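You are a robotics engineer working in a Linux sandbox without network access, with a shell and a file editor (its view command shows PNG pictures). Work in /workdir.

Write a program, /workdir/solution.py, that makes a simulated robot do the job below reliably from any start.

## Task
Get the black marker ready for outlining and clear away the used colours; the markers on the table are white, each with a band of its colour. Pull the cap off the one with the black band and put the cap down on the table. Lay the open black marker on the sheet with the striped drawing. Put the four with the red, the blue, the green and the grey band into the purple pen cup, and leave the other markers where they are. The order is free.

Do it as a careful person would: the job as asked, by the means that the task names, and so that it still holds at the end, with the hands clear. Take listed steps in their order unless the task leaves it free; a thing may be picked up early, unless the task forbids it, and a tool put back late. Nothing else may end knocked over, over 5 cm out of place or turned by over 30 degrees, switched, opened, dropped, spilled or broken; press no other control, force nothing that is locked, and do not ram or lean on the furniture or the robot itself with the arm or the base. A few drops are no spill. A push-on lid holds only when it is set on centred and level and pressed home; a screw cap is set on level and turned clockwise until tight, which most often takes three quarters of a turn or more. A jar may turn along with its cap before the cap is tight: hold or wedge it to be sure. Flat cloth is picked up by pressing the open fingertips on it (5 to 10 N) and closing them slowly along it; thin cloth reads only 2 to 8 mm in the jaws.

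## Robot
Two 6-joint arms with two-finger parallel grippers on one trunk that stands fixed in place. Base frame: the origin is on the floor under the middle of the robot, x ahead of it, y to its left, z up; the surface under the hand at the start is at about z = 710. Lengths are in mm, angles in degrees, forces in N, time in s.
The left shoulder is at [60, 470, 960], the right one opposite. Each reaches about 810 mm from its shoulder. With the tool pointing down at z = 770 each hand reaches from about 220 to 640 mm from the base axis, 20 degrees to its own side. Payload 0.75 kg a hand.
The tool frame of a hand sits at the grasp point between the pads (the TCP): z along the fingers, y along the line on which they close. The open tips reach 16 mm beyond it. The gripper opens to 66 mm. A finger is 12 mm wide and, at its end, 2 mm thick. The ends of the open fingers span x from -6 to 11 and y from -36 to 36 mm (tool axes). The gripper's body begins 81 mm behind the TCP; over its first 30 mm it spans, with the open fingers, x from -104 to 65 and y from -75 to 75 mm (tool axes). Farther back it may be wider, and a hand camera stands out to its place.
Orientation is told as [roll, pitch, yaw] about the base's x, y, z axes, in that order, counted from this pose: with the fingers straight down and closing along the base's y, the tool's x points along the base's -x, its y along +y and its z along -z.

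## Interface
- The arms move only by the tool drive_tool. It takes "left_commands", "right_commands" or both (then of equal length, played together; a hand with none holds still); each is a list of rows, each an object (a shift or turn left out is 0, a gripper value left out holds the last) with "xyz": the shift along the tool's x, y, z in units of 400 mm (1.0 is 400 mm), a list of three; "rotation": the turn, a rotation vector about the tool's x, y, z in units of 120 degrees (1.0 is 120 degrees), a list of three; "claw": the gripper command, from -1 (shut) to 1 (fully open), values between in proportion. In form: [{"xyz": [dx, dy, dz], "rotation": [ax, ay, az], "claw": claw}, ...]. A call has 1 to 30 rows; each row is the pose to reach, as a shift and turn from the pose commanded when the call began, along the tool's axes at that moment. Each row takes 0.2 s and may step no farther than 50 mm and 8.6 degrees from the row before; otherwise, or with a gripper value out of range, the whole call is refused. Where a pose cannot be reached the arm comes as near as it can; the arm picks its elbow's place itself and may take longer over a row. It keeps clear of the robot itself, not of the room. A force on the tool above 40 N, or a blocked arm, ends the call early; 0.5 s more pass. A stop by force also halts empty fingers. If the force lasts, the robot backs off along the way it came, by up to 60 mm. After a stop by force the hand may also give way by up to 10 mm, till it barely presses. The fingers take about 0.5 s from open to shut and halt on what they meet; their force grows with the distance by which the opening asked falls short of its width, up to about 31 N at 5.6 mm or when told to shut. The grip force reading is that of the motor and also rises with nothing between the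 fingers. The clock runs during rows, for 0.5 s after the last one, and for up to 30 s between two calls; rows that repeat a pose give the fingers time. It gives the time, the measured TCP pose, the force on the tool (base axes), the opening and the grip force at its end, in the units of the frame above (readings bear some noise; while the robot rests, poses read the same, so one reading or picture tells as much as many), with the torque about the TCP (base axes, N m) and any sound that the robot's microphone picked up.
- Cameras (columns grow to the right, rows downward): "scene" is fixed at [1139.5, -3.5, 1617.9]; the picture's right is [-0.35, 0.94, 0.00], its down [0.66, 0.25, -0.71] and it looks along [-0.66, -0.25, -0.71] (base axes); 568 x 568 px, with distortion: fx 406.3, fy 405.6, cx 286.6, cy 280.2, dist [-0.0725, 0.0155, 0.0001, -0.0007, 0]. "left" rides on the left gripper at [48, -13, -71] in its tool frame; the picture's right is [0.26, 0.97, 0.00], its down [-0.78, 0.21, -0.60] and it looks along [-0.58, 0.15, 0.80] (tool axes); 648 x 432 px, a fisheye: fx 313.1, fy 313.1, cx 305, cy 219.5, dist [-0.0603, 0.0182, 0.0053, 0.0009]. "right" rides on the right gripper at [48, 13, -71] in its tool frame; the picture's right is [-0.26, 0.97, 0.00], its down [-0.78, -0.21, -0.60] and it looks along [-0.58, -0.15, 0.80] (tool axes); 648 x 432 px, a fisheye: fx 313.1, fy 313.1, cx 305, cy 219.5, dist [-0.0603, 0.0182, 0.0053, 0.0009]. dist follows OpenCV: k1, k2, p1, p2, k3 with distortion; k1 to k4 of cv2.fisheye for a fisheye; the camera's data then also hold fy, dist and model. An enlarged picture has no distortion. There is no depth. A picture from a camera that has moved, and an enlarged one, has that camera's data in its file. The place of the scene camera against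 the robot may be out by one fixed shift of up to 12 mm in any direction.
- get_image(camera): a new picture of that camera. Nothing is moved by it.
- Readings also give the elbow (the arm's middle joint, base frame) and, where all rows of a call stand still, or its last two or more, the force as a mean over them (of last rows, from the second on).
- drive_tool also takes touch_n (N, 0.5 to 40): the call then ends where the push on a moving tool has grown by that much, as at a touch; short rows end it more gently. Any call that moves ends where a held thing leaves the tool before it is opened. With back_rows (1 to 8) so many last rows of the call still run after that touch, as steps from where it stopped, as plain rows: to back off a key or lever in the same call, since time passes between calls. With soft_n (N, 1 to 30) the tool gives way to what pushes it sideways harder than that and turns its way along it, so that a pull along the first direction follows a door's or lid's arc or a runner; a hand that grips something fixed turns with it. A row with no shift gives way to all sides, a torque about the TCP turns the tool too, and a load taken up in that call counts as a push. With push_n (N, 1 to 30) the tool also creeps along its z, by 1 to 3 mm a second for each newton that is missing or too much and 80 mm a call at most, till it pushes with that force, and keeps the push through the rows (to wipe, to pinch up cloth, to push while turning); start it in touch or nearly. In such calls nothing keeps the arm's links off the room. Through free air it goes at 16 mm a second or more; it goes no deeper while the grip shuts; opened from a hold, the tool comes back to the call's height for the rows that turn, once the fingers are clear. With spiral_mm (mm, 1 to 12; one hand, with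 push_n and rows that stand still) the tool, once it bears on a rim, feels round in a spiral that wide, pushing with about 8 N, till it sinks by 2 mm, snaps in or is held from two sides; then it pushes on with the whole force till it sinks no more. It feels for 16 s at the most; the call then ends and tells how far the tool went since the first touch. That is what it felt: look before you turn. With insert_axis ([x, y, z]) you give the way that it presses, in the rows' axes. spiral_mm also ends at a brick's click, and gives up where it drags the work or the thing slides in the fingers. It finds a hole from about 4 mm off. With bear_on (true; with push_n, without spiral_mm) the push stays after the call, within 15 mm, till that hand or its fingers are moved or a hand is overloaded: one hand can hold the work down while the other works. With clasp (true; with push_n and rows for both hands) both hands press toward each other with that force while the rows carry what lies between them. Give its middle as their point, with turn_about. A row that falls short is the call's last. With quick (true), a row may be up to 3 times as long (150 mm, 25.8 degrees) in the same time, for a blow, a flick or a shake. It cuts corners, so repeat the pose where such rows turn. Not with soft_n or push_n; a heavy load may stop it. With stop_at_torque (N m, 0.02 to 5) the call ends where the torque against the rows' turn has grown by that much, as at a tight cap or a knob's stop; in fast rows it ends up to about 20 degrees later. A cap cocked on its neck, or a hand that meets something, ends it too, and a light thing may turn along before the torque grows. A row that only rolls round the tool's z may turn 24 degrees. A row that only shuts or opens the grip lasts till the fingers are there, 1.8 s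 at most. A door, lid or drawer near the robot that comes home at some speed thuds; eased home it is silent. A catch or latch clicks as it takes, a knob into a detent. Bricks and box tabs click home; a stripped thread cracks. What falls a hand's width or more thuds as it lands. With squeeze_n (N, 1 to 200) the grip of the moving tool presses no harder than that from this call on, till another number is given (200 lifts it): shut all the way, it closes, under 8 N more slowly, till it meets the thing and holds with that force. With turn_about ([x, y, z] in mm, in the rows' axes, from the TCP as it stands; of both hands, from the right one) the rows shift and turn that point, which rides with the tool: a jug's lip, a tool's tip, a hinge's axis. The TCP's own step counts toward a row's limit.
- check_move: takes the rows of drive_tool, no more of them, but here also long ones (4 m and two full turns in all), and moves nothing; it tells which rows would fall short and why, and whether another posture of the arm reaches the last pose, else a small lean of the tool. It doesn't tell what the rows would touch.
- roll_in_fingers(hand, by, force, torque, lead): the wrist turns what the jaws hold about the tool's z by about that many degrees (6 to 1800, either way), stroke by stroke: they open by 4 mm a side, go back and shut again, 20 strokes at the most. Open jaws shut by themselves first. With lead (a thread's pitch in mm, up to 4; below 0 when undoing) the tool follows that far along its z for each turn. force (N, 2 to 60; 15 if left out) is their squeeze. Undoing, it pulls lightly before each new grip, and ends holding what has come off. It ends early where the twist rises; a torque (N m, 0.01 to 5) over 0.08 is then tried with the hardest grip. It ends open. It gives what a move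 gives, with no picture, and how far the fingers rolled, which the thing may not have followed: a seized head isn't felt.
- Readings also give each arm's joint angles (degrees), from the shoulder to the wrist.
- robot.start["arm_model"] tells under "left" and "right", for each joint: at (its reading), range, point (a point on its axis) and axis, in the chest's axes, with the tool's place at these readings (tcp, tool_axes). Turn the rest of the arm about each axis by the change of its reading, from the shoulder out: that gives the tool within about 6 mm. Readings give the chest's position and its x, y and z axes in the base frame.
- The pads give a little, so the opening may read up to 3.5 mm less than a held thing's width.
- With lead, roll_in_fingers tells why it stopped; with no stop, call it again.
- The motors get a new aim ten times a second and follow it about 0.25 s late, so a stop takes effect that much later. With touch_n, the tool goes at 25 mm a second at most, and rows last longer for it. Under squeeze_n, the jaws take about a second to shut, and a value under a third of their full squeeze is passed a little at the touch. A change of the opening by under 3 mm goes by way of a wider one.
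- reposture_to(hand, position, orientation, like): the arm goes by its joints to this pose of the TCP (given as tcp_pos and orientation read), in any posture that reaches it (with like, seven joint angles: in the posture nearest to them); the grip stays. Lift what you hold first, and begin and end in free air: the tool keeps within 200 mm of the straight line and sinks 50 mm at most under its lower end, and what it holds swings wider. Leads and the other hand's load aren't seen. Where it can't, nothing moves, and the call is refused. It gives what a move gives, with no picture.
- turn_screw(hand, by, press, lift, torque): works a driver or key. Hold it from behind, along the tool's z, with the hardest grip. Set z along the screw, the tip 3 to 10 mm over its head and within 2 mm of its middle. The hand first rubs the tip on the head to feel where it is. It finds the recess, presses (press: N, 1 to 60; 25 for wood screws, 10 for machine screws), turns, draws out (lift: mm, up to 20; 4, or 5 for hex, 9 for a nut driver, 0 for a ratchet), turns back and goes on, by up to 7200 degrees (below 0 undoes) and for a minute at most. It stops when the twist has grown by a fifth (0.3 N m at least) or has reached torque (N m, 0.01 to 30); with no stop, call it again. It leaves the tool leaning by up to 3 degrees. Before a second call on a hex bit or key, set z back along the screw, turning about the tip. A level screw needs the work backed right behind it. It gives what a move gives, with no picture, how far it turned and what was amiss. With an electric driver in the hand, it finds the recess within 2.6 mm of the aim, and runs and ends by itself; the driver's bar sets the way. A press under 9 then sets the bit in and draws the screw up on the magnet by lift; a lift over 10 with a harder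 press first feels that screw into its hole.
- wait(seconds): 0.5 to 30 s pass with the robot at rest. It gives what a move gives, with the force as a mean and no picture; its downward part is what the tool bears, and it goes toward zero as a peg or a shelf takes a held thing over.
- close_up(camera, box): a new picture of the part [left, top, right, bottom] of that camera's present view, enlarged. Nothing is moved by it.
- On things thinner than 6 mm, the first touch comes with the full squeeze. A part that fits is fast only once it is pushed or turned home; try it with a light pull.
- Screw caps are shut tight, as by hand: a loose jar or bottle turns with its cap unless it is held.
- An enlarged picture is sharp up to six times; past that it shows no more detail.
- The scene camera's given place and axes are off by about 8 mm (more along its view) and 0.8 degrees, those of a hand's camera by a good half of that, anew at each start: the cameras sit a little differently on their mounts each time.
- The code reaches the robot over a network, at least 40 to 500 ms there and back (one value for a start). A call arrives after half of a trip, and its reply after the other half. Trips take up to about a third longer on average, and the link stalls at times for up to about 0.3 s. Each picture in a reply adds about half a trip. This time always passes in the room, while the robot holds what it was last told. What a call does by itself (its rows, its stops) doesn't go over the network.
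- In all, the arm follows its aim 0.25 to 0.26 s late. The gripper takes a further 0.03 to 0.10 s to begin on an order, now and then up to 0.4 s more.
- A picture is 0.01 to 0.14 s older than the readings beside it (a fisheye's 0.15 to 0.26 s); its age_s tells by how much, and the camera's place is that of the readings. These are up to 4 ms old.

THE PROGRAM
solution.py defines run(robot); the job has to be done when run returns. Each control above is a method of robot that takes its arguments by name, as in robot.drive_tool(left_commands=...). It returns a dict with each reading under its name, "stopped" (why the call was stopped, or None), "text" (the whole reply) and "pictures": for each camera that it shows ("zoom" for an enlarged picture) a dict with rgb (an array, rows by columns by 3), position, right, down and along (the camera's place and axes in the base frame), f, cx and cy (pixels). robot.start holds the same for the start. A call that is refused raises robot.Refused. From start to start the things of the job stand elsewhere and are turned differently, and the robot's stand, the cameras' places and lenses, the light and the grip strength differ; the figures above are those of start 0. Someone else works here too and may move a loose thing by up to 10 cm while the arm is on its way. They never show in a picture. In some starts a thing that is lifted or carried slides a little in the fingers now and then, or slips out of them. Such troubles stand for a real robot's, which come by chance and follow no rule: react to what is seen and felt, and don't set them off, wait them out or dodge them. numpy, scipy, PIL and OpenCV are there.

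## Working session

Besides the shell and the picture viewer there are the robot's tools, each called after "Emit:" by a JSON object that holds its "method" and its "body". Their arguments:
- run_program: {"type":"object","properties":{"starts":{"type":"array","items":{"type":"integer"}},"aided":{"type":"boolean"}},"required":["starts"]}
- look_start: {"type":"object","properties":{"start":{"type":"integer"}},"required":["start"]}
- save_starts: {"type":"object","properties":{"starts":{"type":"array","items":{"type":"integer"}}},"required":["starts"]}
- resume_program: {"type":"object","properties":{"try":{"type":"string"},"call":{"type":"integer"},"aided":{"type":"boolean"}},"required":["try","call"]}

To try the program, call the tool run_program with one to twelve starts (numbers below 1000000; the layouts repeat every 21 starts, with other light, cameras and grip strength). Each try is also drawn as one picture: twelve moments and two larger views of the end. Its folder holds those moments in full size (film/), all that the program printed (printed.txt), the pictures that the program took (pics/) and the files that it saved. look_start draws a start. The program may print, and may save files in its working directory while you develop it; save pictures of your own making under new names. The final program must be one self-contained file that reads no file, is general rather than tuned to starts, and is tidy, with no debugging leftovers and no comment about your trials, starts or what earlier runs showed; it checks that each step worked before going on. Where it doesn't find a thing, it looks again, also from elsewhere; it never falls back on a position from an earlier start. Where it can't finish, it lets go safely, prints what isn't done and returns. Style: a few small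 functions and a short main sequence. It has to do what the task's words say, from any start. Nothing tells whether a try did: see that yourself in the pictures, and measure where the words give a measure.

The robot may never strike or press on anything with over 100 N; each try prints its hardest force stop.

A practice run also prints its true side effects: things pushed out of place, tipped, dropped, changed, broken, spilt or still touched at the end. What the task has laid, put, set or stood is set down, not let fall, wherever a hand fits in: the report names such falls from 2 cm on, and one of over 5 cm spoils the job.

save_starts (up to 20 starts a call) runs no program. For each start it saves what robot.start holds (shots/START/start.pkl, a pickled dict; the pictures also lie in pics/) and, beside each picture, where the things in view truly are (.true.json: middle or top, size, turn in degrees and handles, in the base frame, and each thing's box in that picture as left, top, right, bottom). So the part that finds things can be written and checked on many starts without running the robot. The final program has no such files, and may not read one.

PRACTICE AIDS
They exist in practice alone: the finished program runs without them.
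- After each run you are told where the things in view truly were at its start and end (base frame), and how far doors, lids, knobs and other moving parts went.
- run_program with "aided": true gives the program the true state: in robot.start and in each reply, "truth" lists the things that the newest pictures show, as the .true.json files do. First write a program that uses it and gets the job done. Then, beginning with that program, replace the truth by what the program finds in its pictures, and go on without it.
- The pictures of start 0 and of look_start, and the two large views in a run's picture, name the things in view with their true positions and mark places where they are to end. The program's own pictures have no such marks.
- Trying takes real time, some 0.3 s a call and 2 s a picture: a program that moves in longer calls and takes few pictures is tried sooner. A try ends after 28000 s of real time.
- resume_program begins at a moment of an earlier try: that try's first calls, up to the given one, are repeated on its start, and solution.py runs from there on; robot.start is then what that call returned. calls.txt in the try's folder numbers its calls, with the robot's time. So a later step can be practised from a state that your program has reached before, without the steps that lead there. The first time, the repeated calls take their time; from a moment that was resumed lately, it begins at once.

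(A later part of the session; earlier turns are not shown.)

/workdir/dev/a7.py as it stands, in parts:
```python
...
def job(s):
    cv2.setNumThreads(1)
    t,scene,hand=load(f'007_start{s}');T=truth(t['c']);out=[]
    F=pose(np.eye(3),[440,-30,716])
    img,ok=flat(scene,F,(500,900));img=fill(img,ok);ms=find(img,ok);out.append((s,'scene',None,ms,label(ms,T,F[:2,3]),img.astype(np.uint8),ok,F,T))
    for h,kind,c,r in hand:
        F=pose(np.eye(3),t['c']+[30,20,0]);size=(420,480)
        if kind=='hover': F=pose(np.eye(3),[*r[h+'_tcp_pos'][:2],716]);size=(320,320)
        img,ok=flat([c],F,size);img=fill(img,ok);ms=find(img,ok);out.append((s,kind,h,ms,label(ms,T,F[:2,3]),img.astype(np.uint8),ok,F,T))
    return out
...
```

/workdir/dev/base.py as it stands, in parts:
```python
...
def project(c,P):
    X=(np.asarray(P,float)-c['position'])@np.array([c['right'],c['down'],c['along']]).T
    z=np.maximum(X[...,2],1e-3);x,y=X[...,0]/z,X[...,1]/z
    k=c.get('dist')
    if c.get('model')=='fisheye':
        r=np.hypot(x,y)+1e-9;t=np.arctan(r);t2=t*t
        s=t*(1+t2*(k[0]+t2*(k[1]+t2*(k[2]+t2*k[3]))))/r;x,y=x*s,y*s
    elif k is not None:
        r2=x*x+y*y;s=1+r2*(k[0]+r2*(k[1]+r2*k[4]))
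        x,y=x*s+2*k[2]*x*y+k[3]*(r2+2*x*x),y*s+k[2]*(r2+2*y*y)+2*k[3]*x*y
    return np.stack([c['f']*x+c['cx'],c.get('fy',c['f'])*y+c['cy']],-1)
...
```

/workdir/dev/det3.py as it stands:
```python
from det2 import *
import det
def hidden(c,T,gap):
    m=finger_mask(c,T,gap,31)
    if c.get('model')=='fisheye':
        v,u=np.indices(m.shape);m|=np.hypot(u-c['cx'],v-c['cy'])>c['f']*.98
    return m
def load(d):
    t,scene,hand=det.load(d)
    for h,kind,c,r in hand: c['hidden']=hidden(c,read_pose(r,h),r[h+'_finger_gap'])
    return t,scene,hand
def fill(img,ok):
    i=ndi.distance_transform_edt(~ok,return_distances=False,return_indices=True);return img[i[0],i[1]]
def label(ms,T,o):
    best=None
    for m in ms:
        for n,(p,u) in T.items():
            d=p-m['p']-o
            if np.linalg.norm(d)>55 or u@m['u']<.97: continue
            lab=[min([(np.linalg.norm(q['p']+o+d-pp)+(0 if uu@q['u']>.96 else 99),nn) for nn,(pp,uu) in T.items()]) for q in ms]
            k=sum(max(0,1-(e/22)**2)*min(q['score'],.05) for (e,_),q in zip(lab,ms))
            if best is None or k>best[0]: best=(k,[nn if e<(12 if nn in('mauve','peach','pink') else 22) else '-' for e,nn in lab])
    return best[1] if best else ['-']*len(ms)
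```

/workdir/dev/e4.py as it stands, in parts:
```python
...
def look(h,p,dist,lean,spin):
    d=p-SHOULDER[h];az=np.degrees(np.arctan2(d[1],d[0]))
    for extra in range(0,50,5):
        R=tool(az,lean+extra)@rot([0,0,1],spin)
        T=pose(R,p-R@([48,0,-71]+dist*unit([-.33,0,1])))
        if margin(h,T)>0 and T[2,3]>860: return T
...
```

View /tmp/o.png

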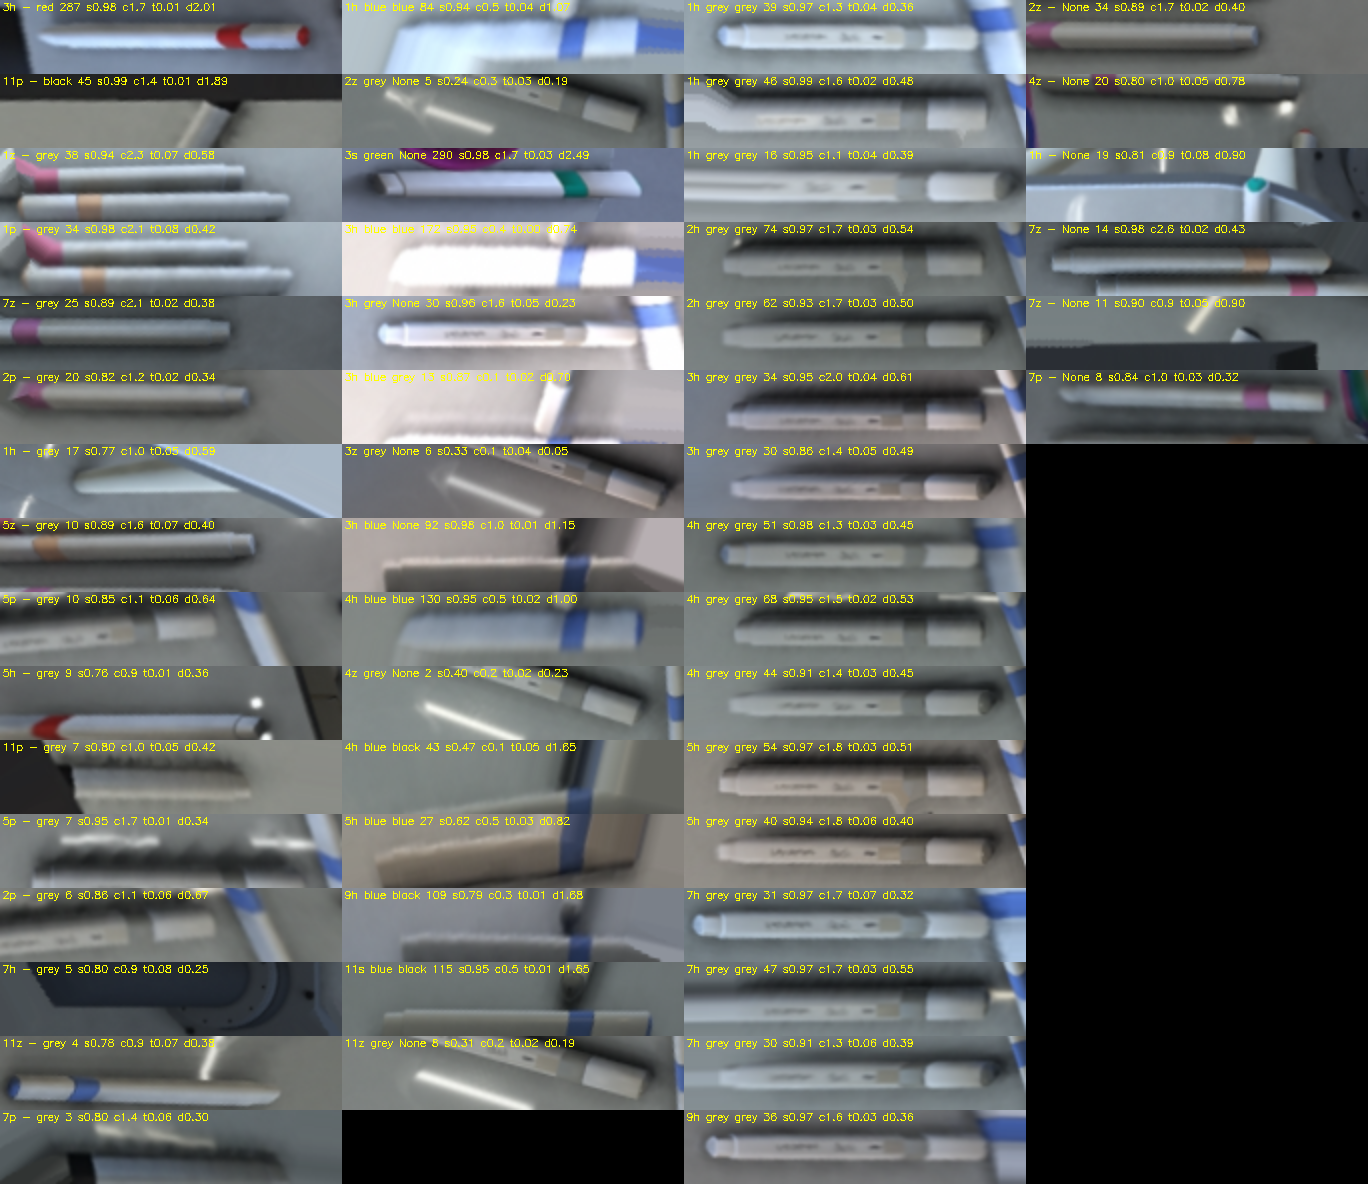

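```bash
mkdir -p /workdir/src; cd /workdir/src; cat > a_geom.py <<'E'
"""Uncap the black marker, lay it on the striped drawing and put four used markers into the pen cup."""
from dataclasses import dataclass, field, replace
from itertools import product

import cv2
import numpy as np
from scipy import ndimage
from scipy.optimize import least_squares
from scipy.spatial.transform import Rotation

HANDS = ('left', 'right')
USED = ('blue', 'grey', 'red', 'green')
UP = np.array([0., 0., 1.])
TABLE = 710.
AXIS = TABLE + 6                 # height of a lying marker's axis
TAIL, TIP = -96., 36.            # ends of a marker, counted from its band toward the cap
CUP_FOOT, CUP_RIM, CUP_HEIGHT = 33., 43., 98.
SHEET = (297., 210.)
# A band against the white beside it, in log colour: brightness, red over green, blue over green.
BANDS = {'black': (-1.27, 0, .03), 'blue': (-.41, -.2, .37), 'red': (-.88, 1.11, -.03),
         'green': (-.88, -1.2, -.15), 'grey': (-.28, -.01, -.02)}

SHOULDER = {'left': np.array([60., 470., 960.]), 'right': np.array([60., -470., 960.])}
UPPER_ARM, FOREARM, WRIST, CROOK = 305.9, 300., 200., 11.3
FLANGE = np.array([[0., 0, 1], [0, 1, 0], [-1, 0, 0]])
JOINT_LOW = np.array([-170, -60, 25, -170, 14, -170])
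JOINT_HIGH = np.array([170, 68, 150, 170, 122, 170])
DOWN = np.diag([-1., 1., -1.])


class Trouble(Exception):
    """A step did not work; the job goes on after a fresh look."""


# ---------------------------------------------------------------- geometry

def unit(v):
    return np.asarray(v, float) / np.linalg.norm(v)


def rot(axis, degrees):
    return Rotation.from_rotvec(unit(axis) * degrees, degrees=True).as_matrix()


def heading(degrees):
    return np.array([np.cos(np.radians(degrees)), np.sin(np.radians(degrees)), 0.])


def pose(R, p):
    T = np.eye(4)
    T[:3, :3], T[:3, 3] = R, p
    return T


def apply(T, points):
    return np.asarray(points) @ T[:3, :3].T + T[:3, 3]


def shifted(T, by):
    return pose(T[:3, :3], T[:3, 3] + by)


def circle(centre, radius, n=24):
    return centre + radius * np.array([heading(a) for a in np.arange(n) * 360 / n])


def forward(hand, q):
    """Tool pose for the six joint angles."""
    a, b = np.radians([q[1] + CROOK, q[1] + q[2]])
    wrist = rot(UP, q[0]) @ [UPPER_ARM * np.sin(a) + FOREARM * np.sin(b), 0,
                             UPPER_ARM * np.cos(a) + FOREARM * np.cos(b)]
    R = (Rotation.from_euler('ZY', [q[0], q[1] + q[2] - 90], degrees=True)
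         * Rotation.from_euler('XYX', q[3:], degrees=True)).as_matrix() @ FLANGE
    return pose(R, SHOULDER[hand] + wrist + WRIST * R[:, 2])


def joints(hand, T):
    """Joint angles for a tool pose or a stack of them, with the elbow up."""
    def corner(a, b, c):
        return np.degrees(np.arccos(np.clip((a * a + b * b - c * c) / (2 * a * b), -1, 1)))
    w = T[..., :3, 3] - WRIST * T[..., :3, 2] - SHOULDER[hand]
    d = np.linalg.norm(w, axis=-1)
    turn = np.degrees(np.arctan2(w[..., 1], w[..., 0]))
    lift = np.degrees(np.arccos(w[..., 2] / d)) - corner(UPPER_ARM, d, FOREARM) - CROOK
    bend = 180 - corner(UPPER_ARM, FOREARM, d) + CROOK
    forearm = Rotation.from_euler('ZY', np.stack([turn, lift + bend - 90], -1), degrees=True)
    wrist = (forearm.inv() * Rotation.from_matrix(T[..., :3, :3] @ FLANGE.T)).as_euler('XYX', degrees=True)
    return np.concatenate([np.stack([turn, lift, bend], -1), wrist], -1)


def joint_room(hand, poses):
    """Degrees left to the nearest joint limit over these poses."""
    q = joints(hand, np.array(poses))
    return min((q - JOINT_LOW).min(), (JOINT_HIGH - q).min())


E
cat > b_see.py <<'E'
# ---------------------------------------------------------------- seeing

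@dataclass
class Marker:
    colour: str          # None for the ones that stay
    band: np.ndarray     # middle of the band
    way: np.ndarray      # from the tail toward the cap
    eye: np.ndarray      # where it was seen from

    def at(self, s):
        return self.band + np.multiply.outer(s, self.way)

    def points(self):
        return self.at(np.linspace(TAIL + 4, TIP - 4, 18))


def project(cam, points):
    X = (np.asarray(points, float) - cam['position']) @ np.array([cam['right'], cam['down'], cam['along']]).T
    xy = X[..., :2] / np.maximum(X[..., 2:], 1e-3)
    r = np.linalg.norm(xy, axis=-1, keepdims=True) + 1e-9
    k = cam.get('dist')
    if cam.get('model') == 'fisheye':
        xy = xy * np.arctan(r) / r * np.polyval([*k[::-1], 1], np.arctan(r) ** 2)
    elif k is not None:
        xy = xy * np.polyval([k[4], k[1], k[0], 1], np.minimum(r * r, 2))
    return xy * [cam['f'], cam.get('fy', cam['f'])] + [cam['cx'], cam['cy']]


def hidden(cam):
    return cam.get('hidden', np.zeros(cam['rgb'].shape[:2], bool))


def top_view(cams, low, high):
    """The pictures as one map of the table, a pixel a millimetre: log colour and, fourth, whether it was seen."""
    size = np.round(np.subtract(high, low)).astype(int)[:2]
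    x, y = np.meshgrid(*[low[i] + np.arange(2 * size[i]) / 2 - .25 for i in (0, 1)])
    points = np.dstack([x, y, np.full_like(x, AXIS)])
    total = 0
    for cam in cams:
        weight = ndimage.distance_transform_edt(np.pad(~hidden(cam), 1))[1:-1, 1:-1]
        picture = np.dstack([cam['rgb'] * weight[..., None], weight]).astype(np.float32)
        total = total + cv2.remap(picture, project(cam, points).astype(np.float32), None, cv2.INTER_LINEAR)
    total = cv2.resize(total, tuple(size), interpolation=cv2.INTER_AREA)
    seen = total[..., 3] > .5
    nearest = ndimage.distance_transform_edt(~seen, return_distances=False, return_indices=True)
    rgb = (total[..., :3] / (total[..., 3:] + 1e-6))[tuple(nearest)]
    return np.dstack([np.log(rgb + 8), seen]).astype(np.float32)


def rod_evidence(view):
    """High on a light ridge between two edges that runs along the rows."""
    def beside(a, d):
        return np.roll(a, -d, 0)
    light = cv2.blur(view @ np.float32([1 / 3, 1 / 3, 1 / 3, 0]), (22, 1))
    edge = cv2.blur(cv2.dilate(np.abs(beside(light, 1) - beside(light, -1)), np.ones((3, 1))), (1, 3))
    dark, bright = cv2.erode(light, np.ones((5, 1))), cv2.dilate(light, np.ones((7, 1)))
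    best = 0
    for r in (6, 8, 10):
        ridge = bright - np.maximum(beside(dark, -r - 1), beside(dark, r + 1))
        best = np.maximum(best, ridge * np.sqrt(beside(edge, -r) * beside(edge, r)))
    return np.sqrt(best) * (cv2.blur(view[..., 3], (22, 9)) > .9)


def marker_guesses(view):
    """Pixels and directions at which a plain rod has a band, the likeliest first."""
    extent, guesses = np.array(view.shape[1::-1]), []
    for angle in range(0, 180, 4):
        R = rot(UP, angle)[:2, :2]
        size = (np.abs(R) @ extent + [100, 20]).astype(int)
        A = np.c_[R, extent / 2 - R @ size / 2]
        turned = cv2.warpAffine(view, A, tuple(size), flags=cv2.INTER_LINEAR | cv2.WARP_INVERSE_MAP)
        rod, colour = rod_evidence(turned), cv2.blur(turned, (11, 9))
        for sign in (1, -1):
            v, u = np.nonzero(np.minimum.reduce([np.roll(rod, -sign * s, 1) for s in (-22, -48, -76)]) > .015)

            def along(a, *places):
                return np.stack([a[v, (u + sign * s) % size[0]] for s in places])
            white, band = along(colour, 17, -17, -32, -47, -62, -77)[..., :3], colour[v, u, :3]
            dip = np.linalg.norm(np.maximum(white[:3] - band, 0), axis=2).min(0)
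            uneven = np.abs(white - np.median(white, 0)).mean((0, 2))
            score = along(rod, 20, -22, -48, -76).prod(0) ** .125 * dip / (.04 + uneven)
            peaks = np.zeros(rod.shape, np.float32)
            peaks[v, u] = score
            for i in np.flatnonzero((peaks[v, u] >= cv2.dilate(peaks, np.ones((9, 15)))[v, u]) & (score > .6)):
                guesses.append((score[i], A @ [u[i], v[i], 1], sign * R[:, 0]))
    return [g[1:] for g in sorted(guesses, key=lambda g: -g[0])]


def strip(view, p, way, first, last, half):
    """The part of a map that lies along a marker, the marker's axis in the middle row."""
    A = np.c_[way, [-way[1], way[0]]]
    return cv2.warpAffine(view, np.c_[A, p + A @ [first, -half]], (last - first + 1, 2 * half + 1),
                          flags=cv2.INTER_LINEAR | cv2.WARP_INVERSE_MAP, borderMode=cv2.BORDER_REPLICATE)


def centre_marker(view, p, way):
    """Turn a guess till its edges are sharpest, and put it on the middle of the band."""
    def sharpness(w):
        return np.abs(np.diff(strip(view, p, w, -85, 28, 9)[..., :3].mean((1, 2)))).sum()
    for _ in range(2):
        way = max((rot(UP, a)[:2, :2] @ way for a in np.arange(-4, 4.1, .5)), key=sharpness)
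        near = strip(view, p, way, -24, 24, 11)[..., :3]
        change = near - np.median(np.r_['1', near[:, :14], near[:, -14:]], 1, keepdims=True)
        band = np.median(change[8:15, 21:28], (0, 1))
        alike = np.maximum(1 - np.linalg.norm(change - band, axis=2) / (np.linalg.norm(band) + 1e-3), 0)
        fit = cv2.blur(alike, (13, 13))[6:17, 18:31]
        across, along = ndimage.center_of_mass(np.maximum(fit - .85 * fit.max(), 0) + 1e-9)
        p = p + (along - 6) * way + (across - 5) * np.array([-way[1], way[0]])
    return p, way


def band_colour(view, p, way):
    """The band's colour against the white, or None where this is no plain white rod with a band."""
    body = np.r_['1', strip(view, p, way, -85, -11, 8), strip(view, p, way, 11, 24, 8)]
    light = body[..., :3].mean(2)
    slopes = np.diff(cv2.blur(light, (9, 1)), axis=0)
    profile = np.median(slopes, 1)
    straight = np.mean(profile @ slopes / (np.linalg.norm(slopes, axis=0) * np.linalg.norm(profile) + 1e-9))
    hue = (body[..., :3] - light[..., None])[5:-5].mean(0)
    stained = np.percentile(np.linalg.norm(hue - np.median(hue, 0), axis=1), 95)
    line = strip(view, p, way, -32, 22, 3)[..., :3].mean(0)
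    r, g, b = line[29:36].mean(0) - (line[:22].mean(0) + line[42:].mean(0)) / 2
    plain = body[4:-4, :, 3].mean() > .9 and straight > .75 and stained < .12 and np.abs(profile).sum() > .45
    ridge = light[5:-5].mean(1).max() > max(light[:3].mean(1).min(), light[-3:].mean(1).min())
    return np.array([(r + g + b) / 3, r - g, b - g]) if plain and ridge and min(r, g, b) < -.12 else None


def colour_name(colour):
    for name, known in BANDS.items():
        strength = colour @ known / np.dot(known, known)
        if .45 < strength < 1.6 and np.linalg.norm(colour / strength - known) < .27 * np.linalg.norm(known):
            return name
    return None


def find_markers(view, low, eye):
    """The markers in a map whose corner lies at low, the clearest first."""
    found, tested = [], 0

    def taken(p, way):
        points = Marker(None, np.r_[p + low[:2], AXIS], np.r_[way, 0], eye).points()
        return any((np.linalg.norm(points[:, None] - m.points(), axis=2).min(1) < 9).mean() > .3 for m in found)
    for p, way in marker_guesses(view):
        if tested < 80 and not taken(p, way):
            tested += 1
            p, way = centre_marker(view, p, way)
            colour = band_colour(view, p, way)
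            if colour is not None and not taken(p, way):
                marker = Marker(colour_name(colour), np.r_[p + low[:2], AXIS], np.r_[way, 0], eye)
                sight = eye - marker.band
                marker.band = marker.at(5 * (sight @ marker.way) / sight[2])    # the band's top was seen
                found.append(marker)
    return found


def cup_outline(foot):
    return np.r_[circle(foot, CUP_FOOT, 48), circle(foot + CUP_HEIGHT * UP, CUP_RIM, 48)]


def find_cup(cam, low, high):
    """The middle of the cup's foot, from the outline of the largest purple patch over this part of the table."""
    r, g, b = np.log(cv2.GaussianBlur(cam['rgb'], (0, 0), 1) + 8.).transpose(2, 0, 1)
    purple = (np.minimum(r, b) - g > .36) & (np.abs(r - b) < .55) & ~hidden(cam)
    labels, _ = ndimage.label(ndimage.binary_dilation(purple))
    blind = ndimage.binary_dilation(hidden(cam), iterations=3, border_value=1)
    places = np.array(list(product(*[np.arange(low[i], high[i], 10.) for i in (0, 1)], [TABLE])))
    middles = project(cam, places + CUP_HEIGHT / 2 * UP)
    ways = circle(0, 1)[:, :2]
    for label in np.argsort(-np.bincount(labels[purple], minlength=1))[:3]:
        pixels = np.argwhere(purple & (labels == label))[:, ::-1]
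        if len(pixels) < 150:
            break
        ends = pixels[np.argmax(pixels @ ways.T, 0)]
        clear = ~blind[ends[:, 1], ends[:, 0]]
        guess = places[np.argmin(np.linalg.norm(middles - pixels.mean(0), axis=1))]
        scale = np.linalg.norm(guess + CUP_HEIGHT / 2 * UP - cam['position']) / cam['f']

        def misfit(foot):
            outline = (project(cam, cup_outline(foot)) @ ways.T).max(0)
            return np.r_[((ends * ways).sum(1) - outline)[clear] * scale, (foot[2] - TABLE) * scale]
        fit = least_squares(misfit, guess, loss='soft_l1')
        if clear.sum() >= 10 and np.abs(fit.fun).mean() < 2 + scale and np.linalg.norm(fit.x - guess) < 60:
            return fit.x
    return None


def find_sheet(view, low):
    """The pose of the sheet with the striped drawing, its x along the long side."""
    hue = view[..., [0, 2]] - view[..., 1:2]
    mean = cv2.blur(hue, (21, 21))
    motley = np.linalg.eigvalsh(np.stack([cv2.blur(hue * hue[..., i:i + 1], (21, 21)) - mean * mean[..., i:i + 1]
                                          for i in (0, 1)], -1))[..., 0] > .006
    labels, n = ndimage.label(cv2.morphologyEx(np.uint8(motley * view[..., 3]), cv2.MORPH_OPEN, np.ones((31, 31))))
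    if not n:
        return None
    pixels = np.argwhere(labels == 1 + np.argmax(np.bincount(labels.ravel())[1:]))[:, ::-1]
    middle, size, angle = cv2.minAreaRect(pixels.astype(np.float32))
    way = heading(angle + 90 * (size[1] > size[0]))
    if max(size) < .75 * SHEET[0] or min(size) > SHEET[1]:
        return None
    tint = np.median(strip(hue, np.array(middle), way[:2], -100, 100, 130).sum(2), 1)
    side = np.sign(np.median(tint[-50:]) - np.median(tint[:50]))     # the blank half is bluer than the table
    across = np.cross(UP, way)
    centre = np.r_[middle + low[:2], TABLE] + side * across * (SHEET[1] - min(size)) / 2
    return pose(np.c_[way, across, UP], centre)


E
cat > /workdir/dev/c1.py <<'E'
import pickle,json,time,sys
exec(open('/workdir/src/a_geom.py').read()+open('/workdir/src/b_see.py').read())
np.set_printoptions(suppress=True,precision=0,linewidth=160)
if __name__=='__main__':
  low,high=np.array([190,-560]),np.array([720,420]);tiles=[]
  for i in range(21):
    s=pickle.load(open(f'/workdir/shots/{i}/start.pkl','rb'));c=s['pictures']['scene']
    tr=json.load(open(f'/workdir/shots/{i}/pics/000_scene.true.json'));tr={t['name']:t for t in (tr if isinstance(tr,list) else tr['things'])}
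    cup=find_cup(c,low,high);v=top_view([c],low,high);sh=find_sheet(v,low)
    print(i,'cup',None if cup is None else cup-tr['pen cup']['centre']+[0,0,49],'sheet',None if sh is None else (sh[:3,3]-tr['striped drawing']['centre'],sh[:2,0]*100))
    im=np.uint8(np.clip(np.exp(v[...,:3])-8,0,255)).copy()
    if sh is not None: cv2.polylines(im,[np.int32(apply(sh,[[148,105,0],[-148,105,0],[-148,-105,0],[148,-105,0]])[:,:2]-low)],True,(255,255,0),2)
    if cup is not None: cv2.circle(im,tuple(np.int32(cup[:2]-low)),33,(0,255,0),2)
    tiles.append(cv2.resize(im,None,fx=.38,fy=.38,interpolation=cv2.INTER_AREA))
  cv2.imwrite('/tmp/o.png',np.vstack([np.hstack(tiles[k:k+7]) for k in (0,7,14)])[...,::-1])
E
cd /workdir/dev; time python3 c1.py
```

```text
0 cup [11. 16. -0.] sheet None
1 cup [ -4. -22.   0.] sheet None
2 cup [  4. -17.  -0.] sheet None
3 cup [ 12. -39.  -0.] sheet None
4 cup None sheet None
5 cup None sheet None
6 cup [ 0. 10. -0.] sheet None
7 cup [ 5. -6. -0.] sheet None
8 cup [-15.   1.  -0.] sheet None
9 cup [-3. -8. -0.] sheet None
10 cup [ 0. 14. -0.] sheet None
11 cup None sheet None
12 cup [-10.  14.  -0.] sheet None
13 cup [-25.  13.  -0.] sheet None
14 cup [-11.   7.  -0.] sheet None
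15 cup [-25.  -5.  -0.] sheet None
16 cup [-6. 10. -0.] sheet None
17 cup [11.  6. -0.] sheet None
18 cup None sheet None
19 cup [-22.  19.  -0.] sheet None
20 cup [  8. -18.  -0.] sheet None
real	0m9.435s
user	0m8.632s
sys	0m1.220s
```

View /tmp/o.png

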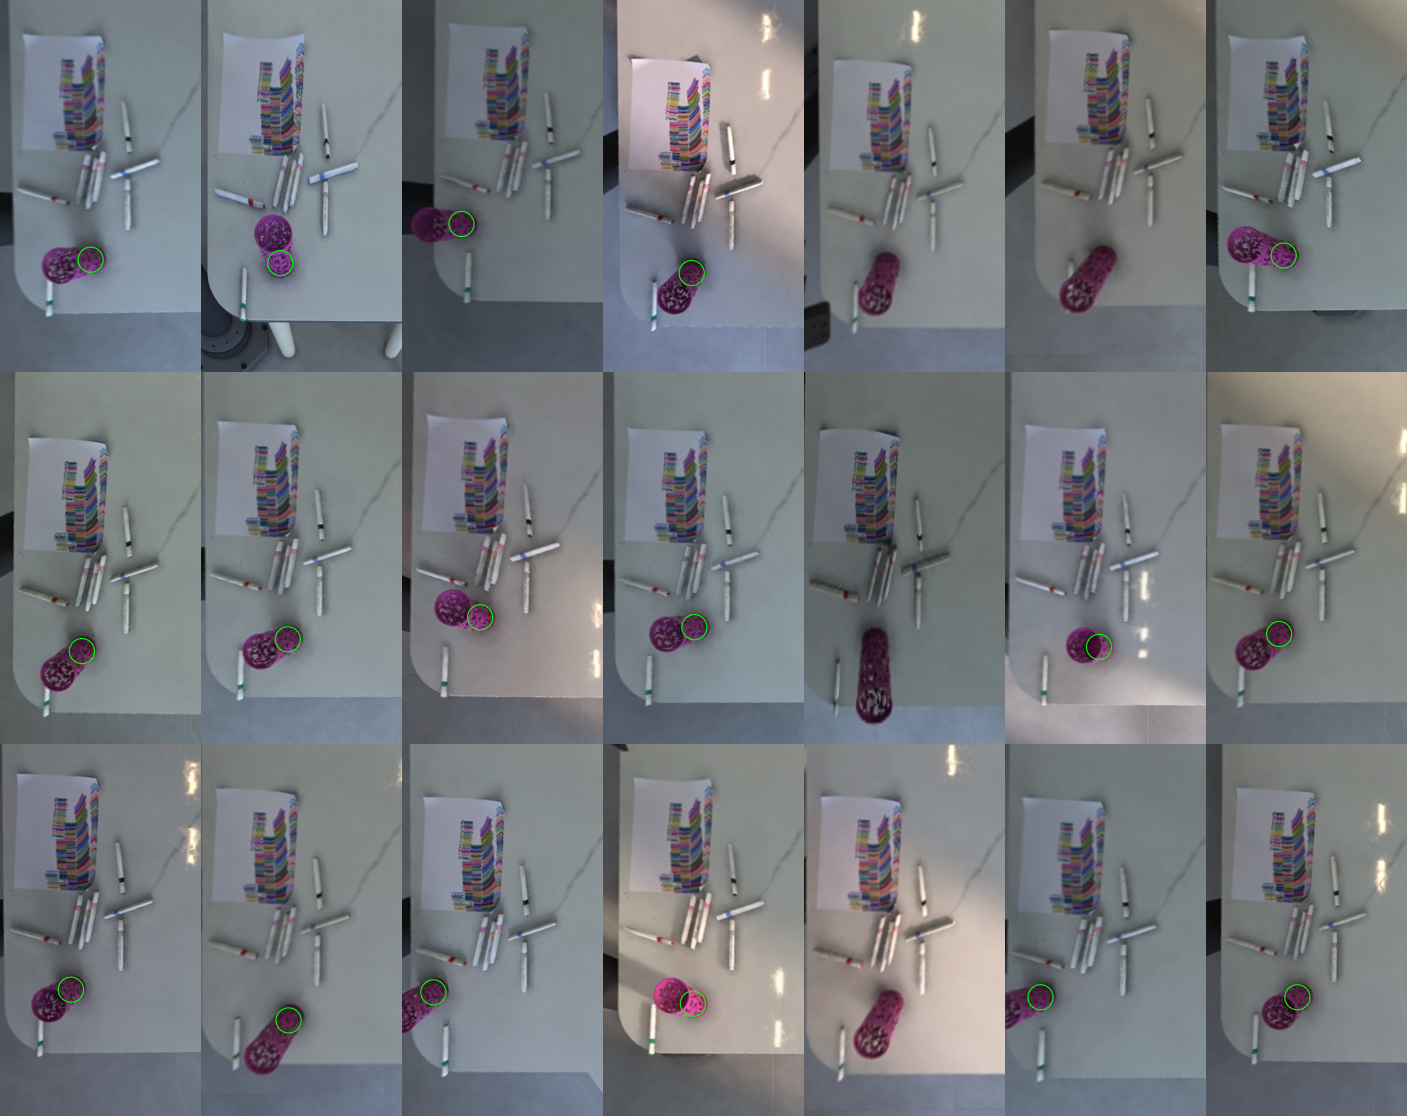

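```bash
cd /workdir/dev; cat > c2.py <<'E'
from c1 import *
np.set_printoptions(precision=2)
tiles=[]
for i in range(21):
    s=pickle.load(open(f'/workdir/shots/{i}/start.pkl','rb'));c=s['pictures']['scene']
    tr=json.load(open(f'/workdir/shots/{i}/pics/000_scene.true.json'));tr={t['name']:t for t in (tr if isinstance(tr,list) else tr['things'])}
    l,t,r_,b_=tr['pen cup']['box'];u,v=(l+r_)//2,(t+b_)//2
    r,g,b=np.log(cv2.GaussianBlur(c['rgb'],(0,0),1)+8.).transpose(2,0,1)
    w=np.s_[v-40:v+40,u-40:u+40];m=((r+b)/2-g)[w];core=m>.35
    print(i,np.percentile(m[core],[10,50,90]),np.percentile((r-b)[w][core],[5,50,95]),np.median(m[~core]).round(2))
    tiles.append(cv2.resize(np.hstack([c['rgb'][w],np.dstack([np.uint8(np.clip(m*300,0,255)),np.uint8(m>.3)*120,np.uint8(m>.3)*120])]),None,fx=2,fy=2,interpolation=cv2.INTER_NEAREST))
cv2.imwrite('/tmp/o.png',np.vstack([np.hstack(tiles[k:k+4]) for k in range(0,20,4)])[...,::-1])
E
python3 c2.py
```

```text
0 [0.4  0.55 0.69] [-0.11 -0.02  0.06] -0.0
1 [0.46 0.71 0.89] [-0.15 -0.09 -0.02] -0.0
2 [0.43 0.64 0.82] [-0.06  0.05  0.13] -0.01
3 [0.4  0.59 0.72] [-0.05  0.06  0.14] 0.04
4 [0.38 0.5  0.62] [0.12 0.17 0.2 ] -0.0
5 [0.39 0.54 0.63] [0.15 0.23 0.26] -0.01
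6 [0.44 0.66 0.8 ] [-0.01  0.06  0.16] -0.02
7 [0.4  0.56 0.68] [0.07 0.16 0.22] -0.03
8 [0.41 0.56 0.67] [0.   0.09 0.16] -0.01
9 [0.45 0.69 0.83] [0.03 0.12 0.22] 0.03
10 [0.41 0.57 0.71] [-0.03  0.06  0.12] -0.01
11 [0.38 0.48 0.57] [0.04 0.13 0.16] -0.01
12 [0.44 0.76 1.08] [0.03 0.13 0.25] 0.02
13 [0.41 0.55 0.65] [0.1  0.19 0.25] -0.02
14 [0.44 0.59 0.77] [0.02 0.12 0.19] 0.01
15 [0.4  0.56 0.65] [0.08 0.16 0.19] -0.0
16 [0.43 0.61 0.71] [-0.02  0.11  0.18] 0.01
17 [0.51 0.74 0.95] [0.26 0.37 0.45] 0.01
18 [0.39 0.53 0.63] [0.27 0.31 0.38] 0.02
19 [0.41 0.58 0.68] [-0.02  0.06  0.14] -0.0
20 [0.41 0.54 0.76] [0.09 0.17 0.25] -0.01
```

View /tmp/o.png

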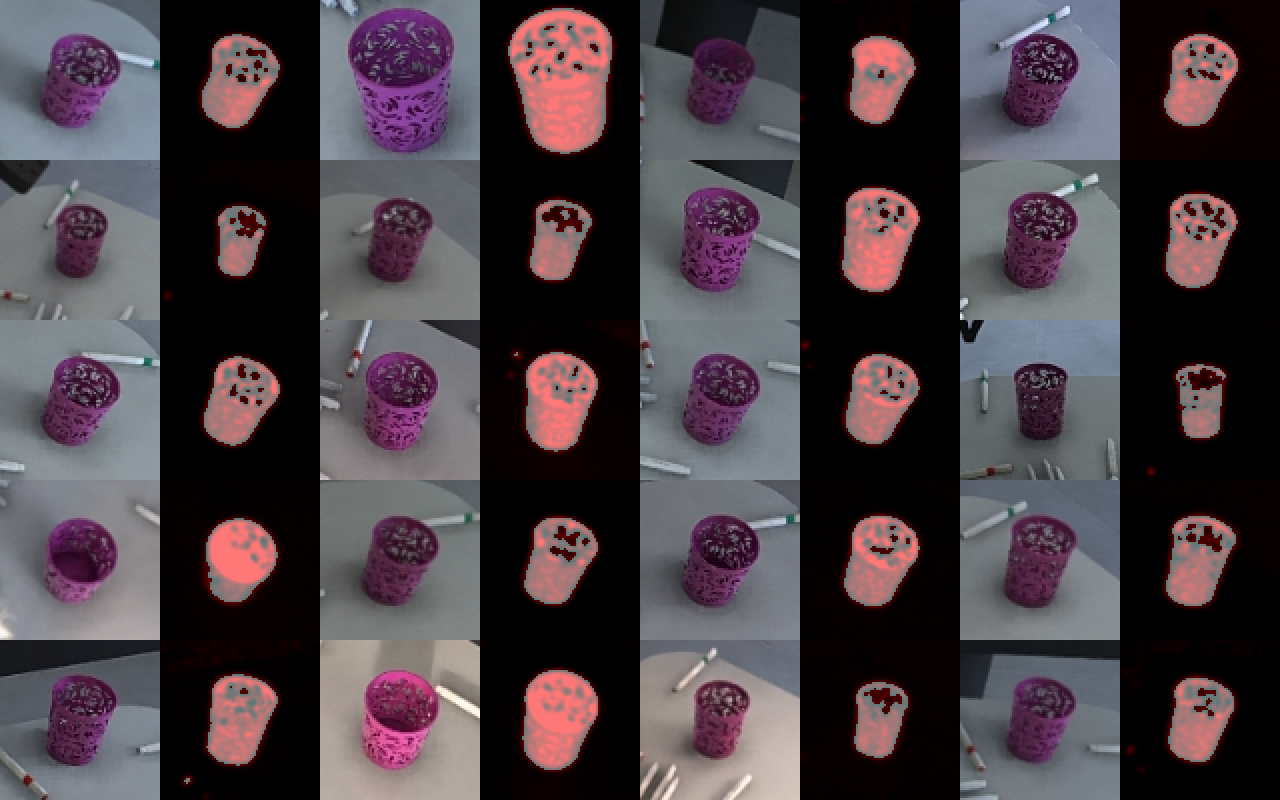

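```bash
cd /workdir/src; python3 - <<'E'
s=open('b_see.py').read()
s=s.replace("""    purple = (np.minimum(r, b) - g > .36) & (np.abs(r - b) < .55) & ~hidden(cam)
""","""    magenta = (r + b) / 2 - g
    purple = (magenta > .24) & (np.abs(r - b) < .3 + magenta / 2) & ~hidden(cam)
""")
i=s.index('def find_sheet')
s=s[:i]+'''def find_sheet(view, low):
    """The pose of the sheet: the rectangle that holds the most of the stripes and of the paper's lilac tint."""
    hue, seen = view[..., [0, 2]] - view[..., 1:2], view[..., 3]
    striped = cv2.blur(np.float32(hue - cv2.blur(hue, (21, 21)) < -.15), (31, 31)).min(2) > .12
    tint = hue.mean(2) - np.median(hue.mean(2)[seen > 0])
    paper = np.where(tint < .2, np.clip(tint / .03 - 1, -1, 1), 0)
    evidence = cv2.resize(np.float32(np.where(striped, 3, paper) * seen), None, fx=.25, fy=.25,
                          interpolation=cv2.INTER_AREA)
    best = (.6, None)
    for angle in range(0, 180, 4):
        window = np.zeros((101, 101), np.float32)
        cv2.fillConvexPoly(window, np.int32(cv2.boxPoints(((50, 50), np.divide(SHEET, 4), angle))), 1)
        score = cv2.filter2D(evidence, -1, window / window.sum(), borderType=cv2.BORDER_CONSTANT)
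        _, top, _, place = cv2.minMaxLoc(score)
        if top > best[0]:
            best = (top, pose(rot(UP, angle), [*(np.add(place, .5) * 4 + low[:2]), TABLE]))
    print(best[0])
    return best[1]


'''
open('b_see.py','w').write(s)
E
cd ../dev; python3 c1.py | paste - -
cat > c3.py <<'E'
from c1 import *
import det3
np.set_printoptions(precision=1)
tiles=[]
for s in (1,2,3,4,5,7,9,11):
    t,scene,hand=det3.load(f'007_start{s}')
    for h,kind,c,r in hand:
        if kind=='zoom':continue
        f=find_cup(c,[190,-560],[720,420])
        if f is None: continue
        im=c['rgb'].copy()
        for P in (cup_outline(f)[:48],cup_outline(f)[48:]): cv2.polylines(im,[np.int32(project(c,P)*16)],True,(0,255,0),1,cv2.LINE_AA,4)
        u,v=np.int32(project(c,f+49*UP));im=np.pad(im,((100,100),(100,100),(0,0)))[max(v,0):max(v,0)+200,max(u,0):max(u,0)+200]
        if im.shape[:2]==(200,200):
            im=im.copy();cv2.putText(im,f'{s}{h[0]} {np.round(f-t["cup"]+[0,0,49]).astype(int)}',(2,12),0,.45,(255,255,0),1);tiles.append(im)
print(len(tiles));tiles=tiles[:42]+[tiles[0]*0]*42
cv2.imwrite('/tmp/o2.png',np.vstack([np.hstack(tiles[k:k+7]) for k in range(0,42,7)])[...,::-1])
E
python3 c3.py
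```

```text
0.6	0 cup [12. 16. -0.] sheet None
0.6	1 cup [ -4. -20.   1.] sheet None
0.6	2 cup [  4. -16.   0.] sheet None
0.6534876823425293	3 cup [ 14. -40.  -0.] sheet (array([ 16., -27.,  -1.]), array([-10.,  99.]))
0.6	4 cup [ 13. -35.  -0.] sheet None
0.6	5 cup [ 4.  3. -0.] sheet None
0.6	6 cup [ 1. 10. -0.] sheet None
0.6943106651306152	7 cup [ 6. -7. -0.] sheet (array([16., -3., -1.]), array([-10.,  99.]))
0.6	8 cup [-13.   1.  -0.] sheet None
0.6	9 cup [-2. -8.  0.] sheet None
0.6	10 cup [ 2. 14. -0.] sheet None
0.6	11 cup [-29.  30.  -0.] sheet None
0.6	12 cup [-11.  15.   0.] sheet None
0.6	13 cup [-23.  12.  -0.] sheet None
0.622050404548645	14 cup [-11.   6.   0.] sheet (array([-12.,   4.,  -1.]), array([ -3., 100.]))
0.6	15 cup [-23.  -8.  -0.] sheet None
0.6	16 cup [-5. 10.  0.] sheet None
0.6	17 cup [12.  5.  0.] sheet None
0.6	18 cup [-18.  12.  -0.] sheet None
0.6	19 cup [-22.  19.   0.] sheet None
0.6	20 cup [ 11. -18.  -0.] sheet None
26
```

View /tmp/o2.png

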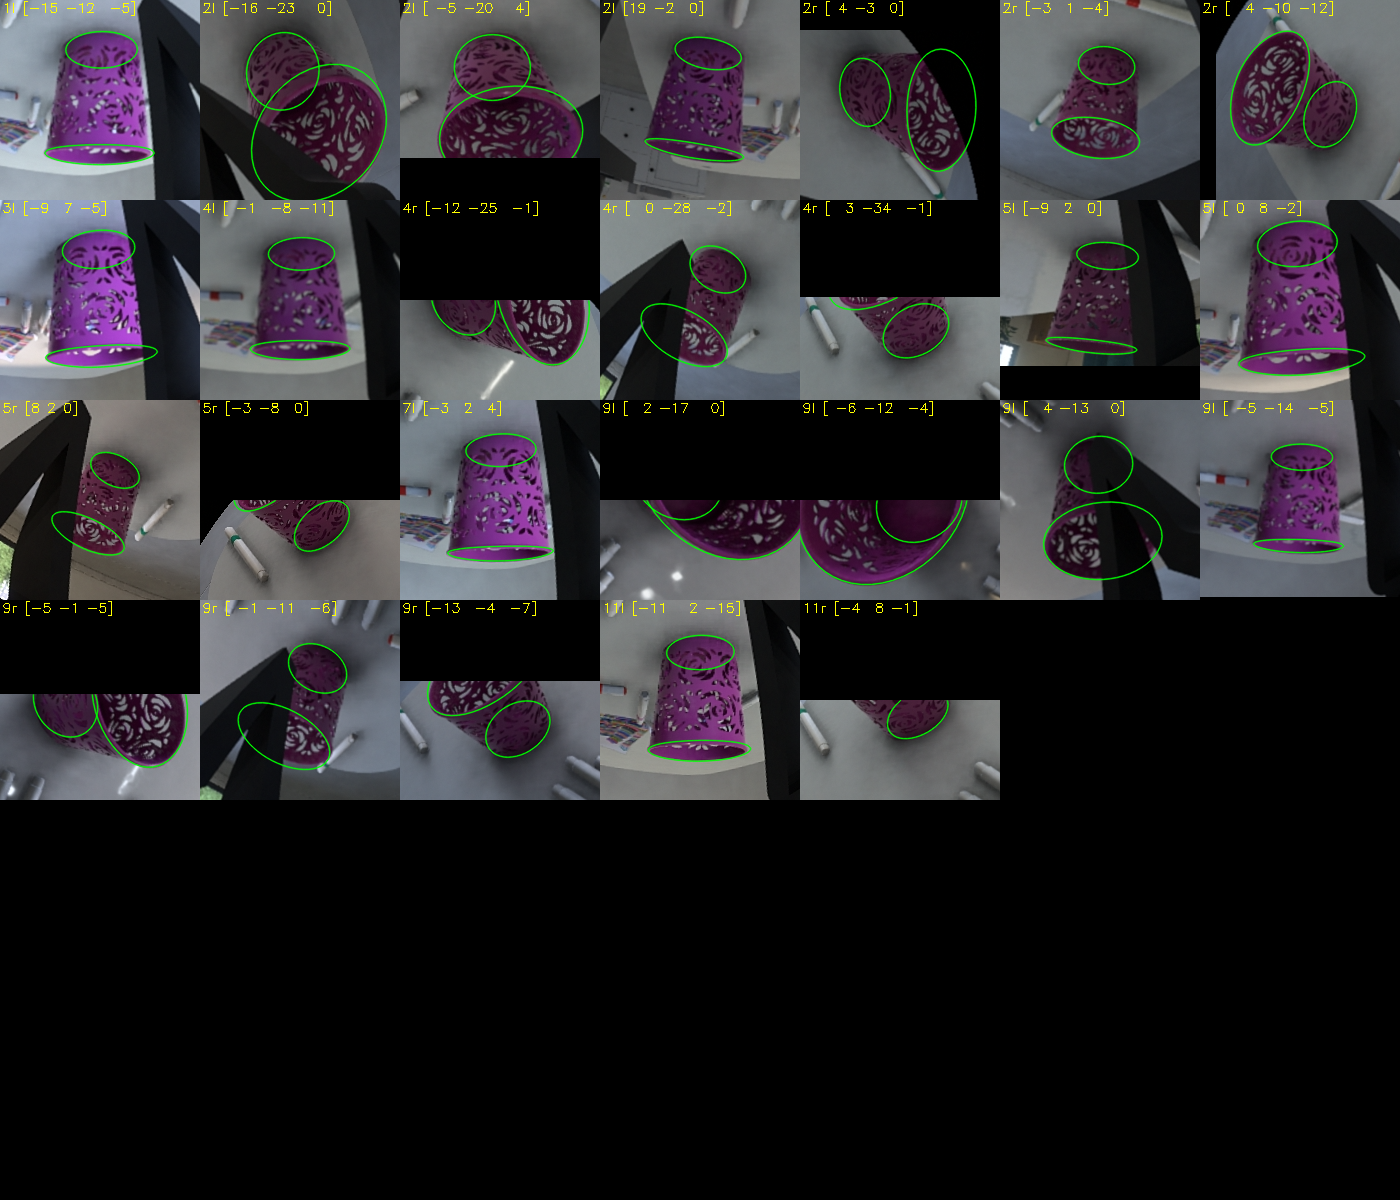

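```bash
cd /workdir/src; sed -i 's/best = (.6, None)/best = (.15, None)/; s/    print(best\[0\])/    globals().update(EV=evidence,SC=best[0])/' b_see.py; cd ../dev; cat > c4.py <<'E'
from c1 import *
import c1,det3
low,high=np.array([190,-560]),np.array([720,420]);tiles=[]
for i in range(21):
    s=pickle.load(open(f'/workdir/shots/{i}/start.pkl','rb'));c=s['pictures']['scene']
    tr=json.load(open(f'/workdir/shots/{i}/pics/000_scene.true.json'));tr={t['name']:t for t in (tr if isinstance(tr,list) else tr['things'])}
    cams=[c]
    if i in(1,2,3,4,5,7,9,11): cams=det3.load(f'007_start{i}')[1]
    cup=find_cup(c,low,high);v=top_view(cams,low,high);sh=find_sheet(v,low)
    print(i,round(c1.SC,2),None if sh is None else (sh[:2,3]-tr['striped drawing']['centre'][:2]-(cup[:2]-tr['pen cup']['centre'][:2]),sh[0,0].round(2)),end='; ')
    im=np.uint8(np.dstack([(c1.EV+1)*63]*3))
    if sh is not None: cv2.polylines(im,[np.int32((apply(sh,[[148,105,0],[-148,105,0],[-148,-105,0],[148,-105,0]])[:,:2]-low)/4)],True,(255,255,0),1)
    tiles.append(im)
cv2.imwrite('/tmp/o.png',np.vstack([np.hstack(tiles[k:k+7]) for k in (0,7,14)])[...,::-1])
E
python3 c4.py
```

```text
0 0.18 (array([-4.,  1.]), np.float64(-0.03)); 1 1.13 (array([ 4., -1.]), np.float64(-0.1)); 2 0.94 (array([14.,  5.]), np.float64(-0.1)); 3 1.1 (array([ 2., 17.]), np.float64(-0.1)); 4 1.01 (array([ 3., 12.]), np.float64(-0.1)); 5 1.0 (array([ 6., -2.]), np.float64(-0.1)); 6 0.15 None; 7 1.18 (array([10.,  4.]), np.float64(-0.1)); 8 0.33 (array([1., 2.]), np.float64(-0.03)); 9 1.05 (array([10.,  3.]), np.float64(-0.1)); 10 0.33 (array([6., 8.]), np.float64(-0.03)); 11 1.25 (array([ 9., -8.]), np.float64(-0.1)); 12 0.23 (array([7., 4.]), np.float64(-0.1)); 13 0.4 (array([ 7., -2.]), np.float64(-0.03)); 14 0.62 (array([-1.,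 -2.]), np.float64(-0.03)); 15 0.48 (array([ 7., -2.]), np.float64(-0.1)); 16 0.55 (array([5., 0.]), np.float64(-0.1)); 17 0.15 None; 18 0.22 (array([ 2., -1.]), np.float64(-0.1)); 19 0.37 (array([14., -1.]), np.float64(-0.1)); 20 0.46 (array([9., 5.]), np.float64(-0.1)); 
```

View /tmp/o.png

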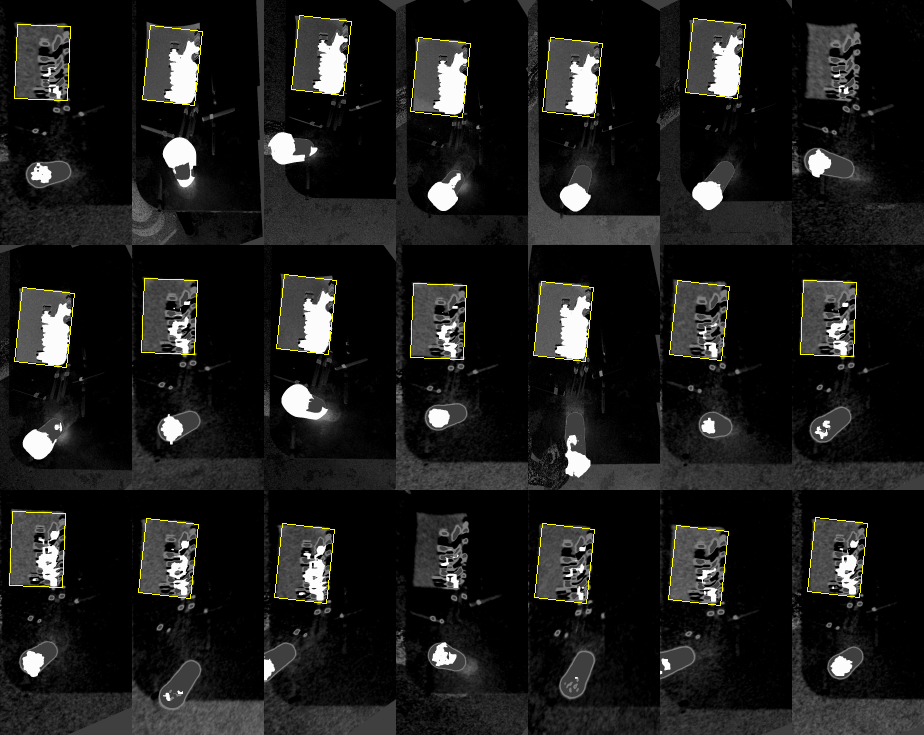

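```bash
cd /workdir/dev; cat a4.py; echo; cat e3.py; cat ../runs/006_start21/printed.txt | head -30
```

```text
import sys; sys.path.insert(0,'/workdir/dev')
from base import *
from scipy.optimize import least_squares
np.set_printoptions(suppress=True,precision=1,linewidth=160)
res=pickle.load(open('/tmp/res.pkl','rb'))
def campose(c): return pose(np.array([c['right'],c['down'],c['along']]).T,c['position'])
def small(x): return pose(Rot.from_rotvec(x[3:6],degrees=True).as_matrix(),x[:3])
for d in ['004_start0','004_start3','004_start6']:
    D=[x for x in res if x[0]==d and x[1]=='right']
    def err(x,mode):
        out=[]
        for _,h,r,c,pa,pb,xx in D:
            m=r['arm_model'][h];q=np.array(r[h+'_joint angles']);T=read_pose(r,h);C=campose(c)
            Ct=pose(Rot.from_rotvec(xx[3:],degrees=True).as_matrix()@C[:3,:3],C[:3,3]+xx[:3])
            if mode=='joint': Tn=fk(m,q+np.insert(x[6:12],2,0))@np.linalg.inv(fk(m,q))@T
            elif mode=='base': Tn=pose(small(x[6:])[:3,:3]@T[:3,:3],T[:3,3]+x[6:9])
            Tt=Ct@np.linalg.inv(small(x[:6])@np.linalg.inv(T)@C)
            out.append(np.r_[Tn[:3,3]-Tt[:3,3],3*Rot.from_matrix(Tn[:3,:3]@Tt[:3,:3].T).as_rotvec(degrees=True)])
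        return np.array(out)
    for mode in('joint','base'):
        f=least_squares(lambda x:np.r_[err(x,mode).ravel(),x[:3]/5,x[3:6]/.5,x[6:]/10],np.zeros(12))
        e=err(f.x,mode);print(d,mode,f.x,'rms',np.sqrt((e**2).mean(0))/[1,1,1,3,3,3])

def run(robot):
    b=Bot(robot)
    tr={t['name']:t for t in robot.start['truth']}
    c=np.array(tr['mauve marker']['centre']);sh=np.array(tr['striped drawing']['centre'])+[40,30,0]
    sc=robot.start['pictures']['scene']
    b.move('left',pose(tool(0),[280,470,1050])); b.move('right',pose(tool(0),[280,-470,1050]))
    for d in ([0,-200,0],[50,0,0],[-20,220,0]):
        u,v=project(sc,c+d); b.zoom('scene',[u-65,v-65,u+65,v+65])
    rng=np.random.default_rng(1);h='right';n=0
    while n<26:
        tilt=rng.uniform(0,25) if n<7 else rng.uniform(25,65)
        R=tool(rng.uniform(-100,150),tilt)@rot([0,0,1],rng.uniform(-180,180))
        v=R@unit([-.3,0,1])
        if v[2]>-.6: continue
        p=sh-v*rng.uniform(230,300)-R@[48,13,-71];T=pose(R,p)
        if margin(h,T)<3 or p[2]<860 or min(p[0],(p-200*R[:,2])[0])<250: continue
        n+=1
        travel(b,h,T);e=b.pose(h)[:3,3]-p;b.move(h,T,hold=2);b.pic(h)
        q=np.delete(b.r[h+'_joint angles'],2)
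        if np.abs(q-joints(h,T)).max()>4 or np.abs(e).max()>20: print(n,e.round(),q,joints(h,T).round())
    b.save()
```

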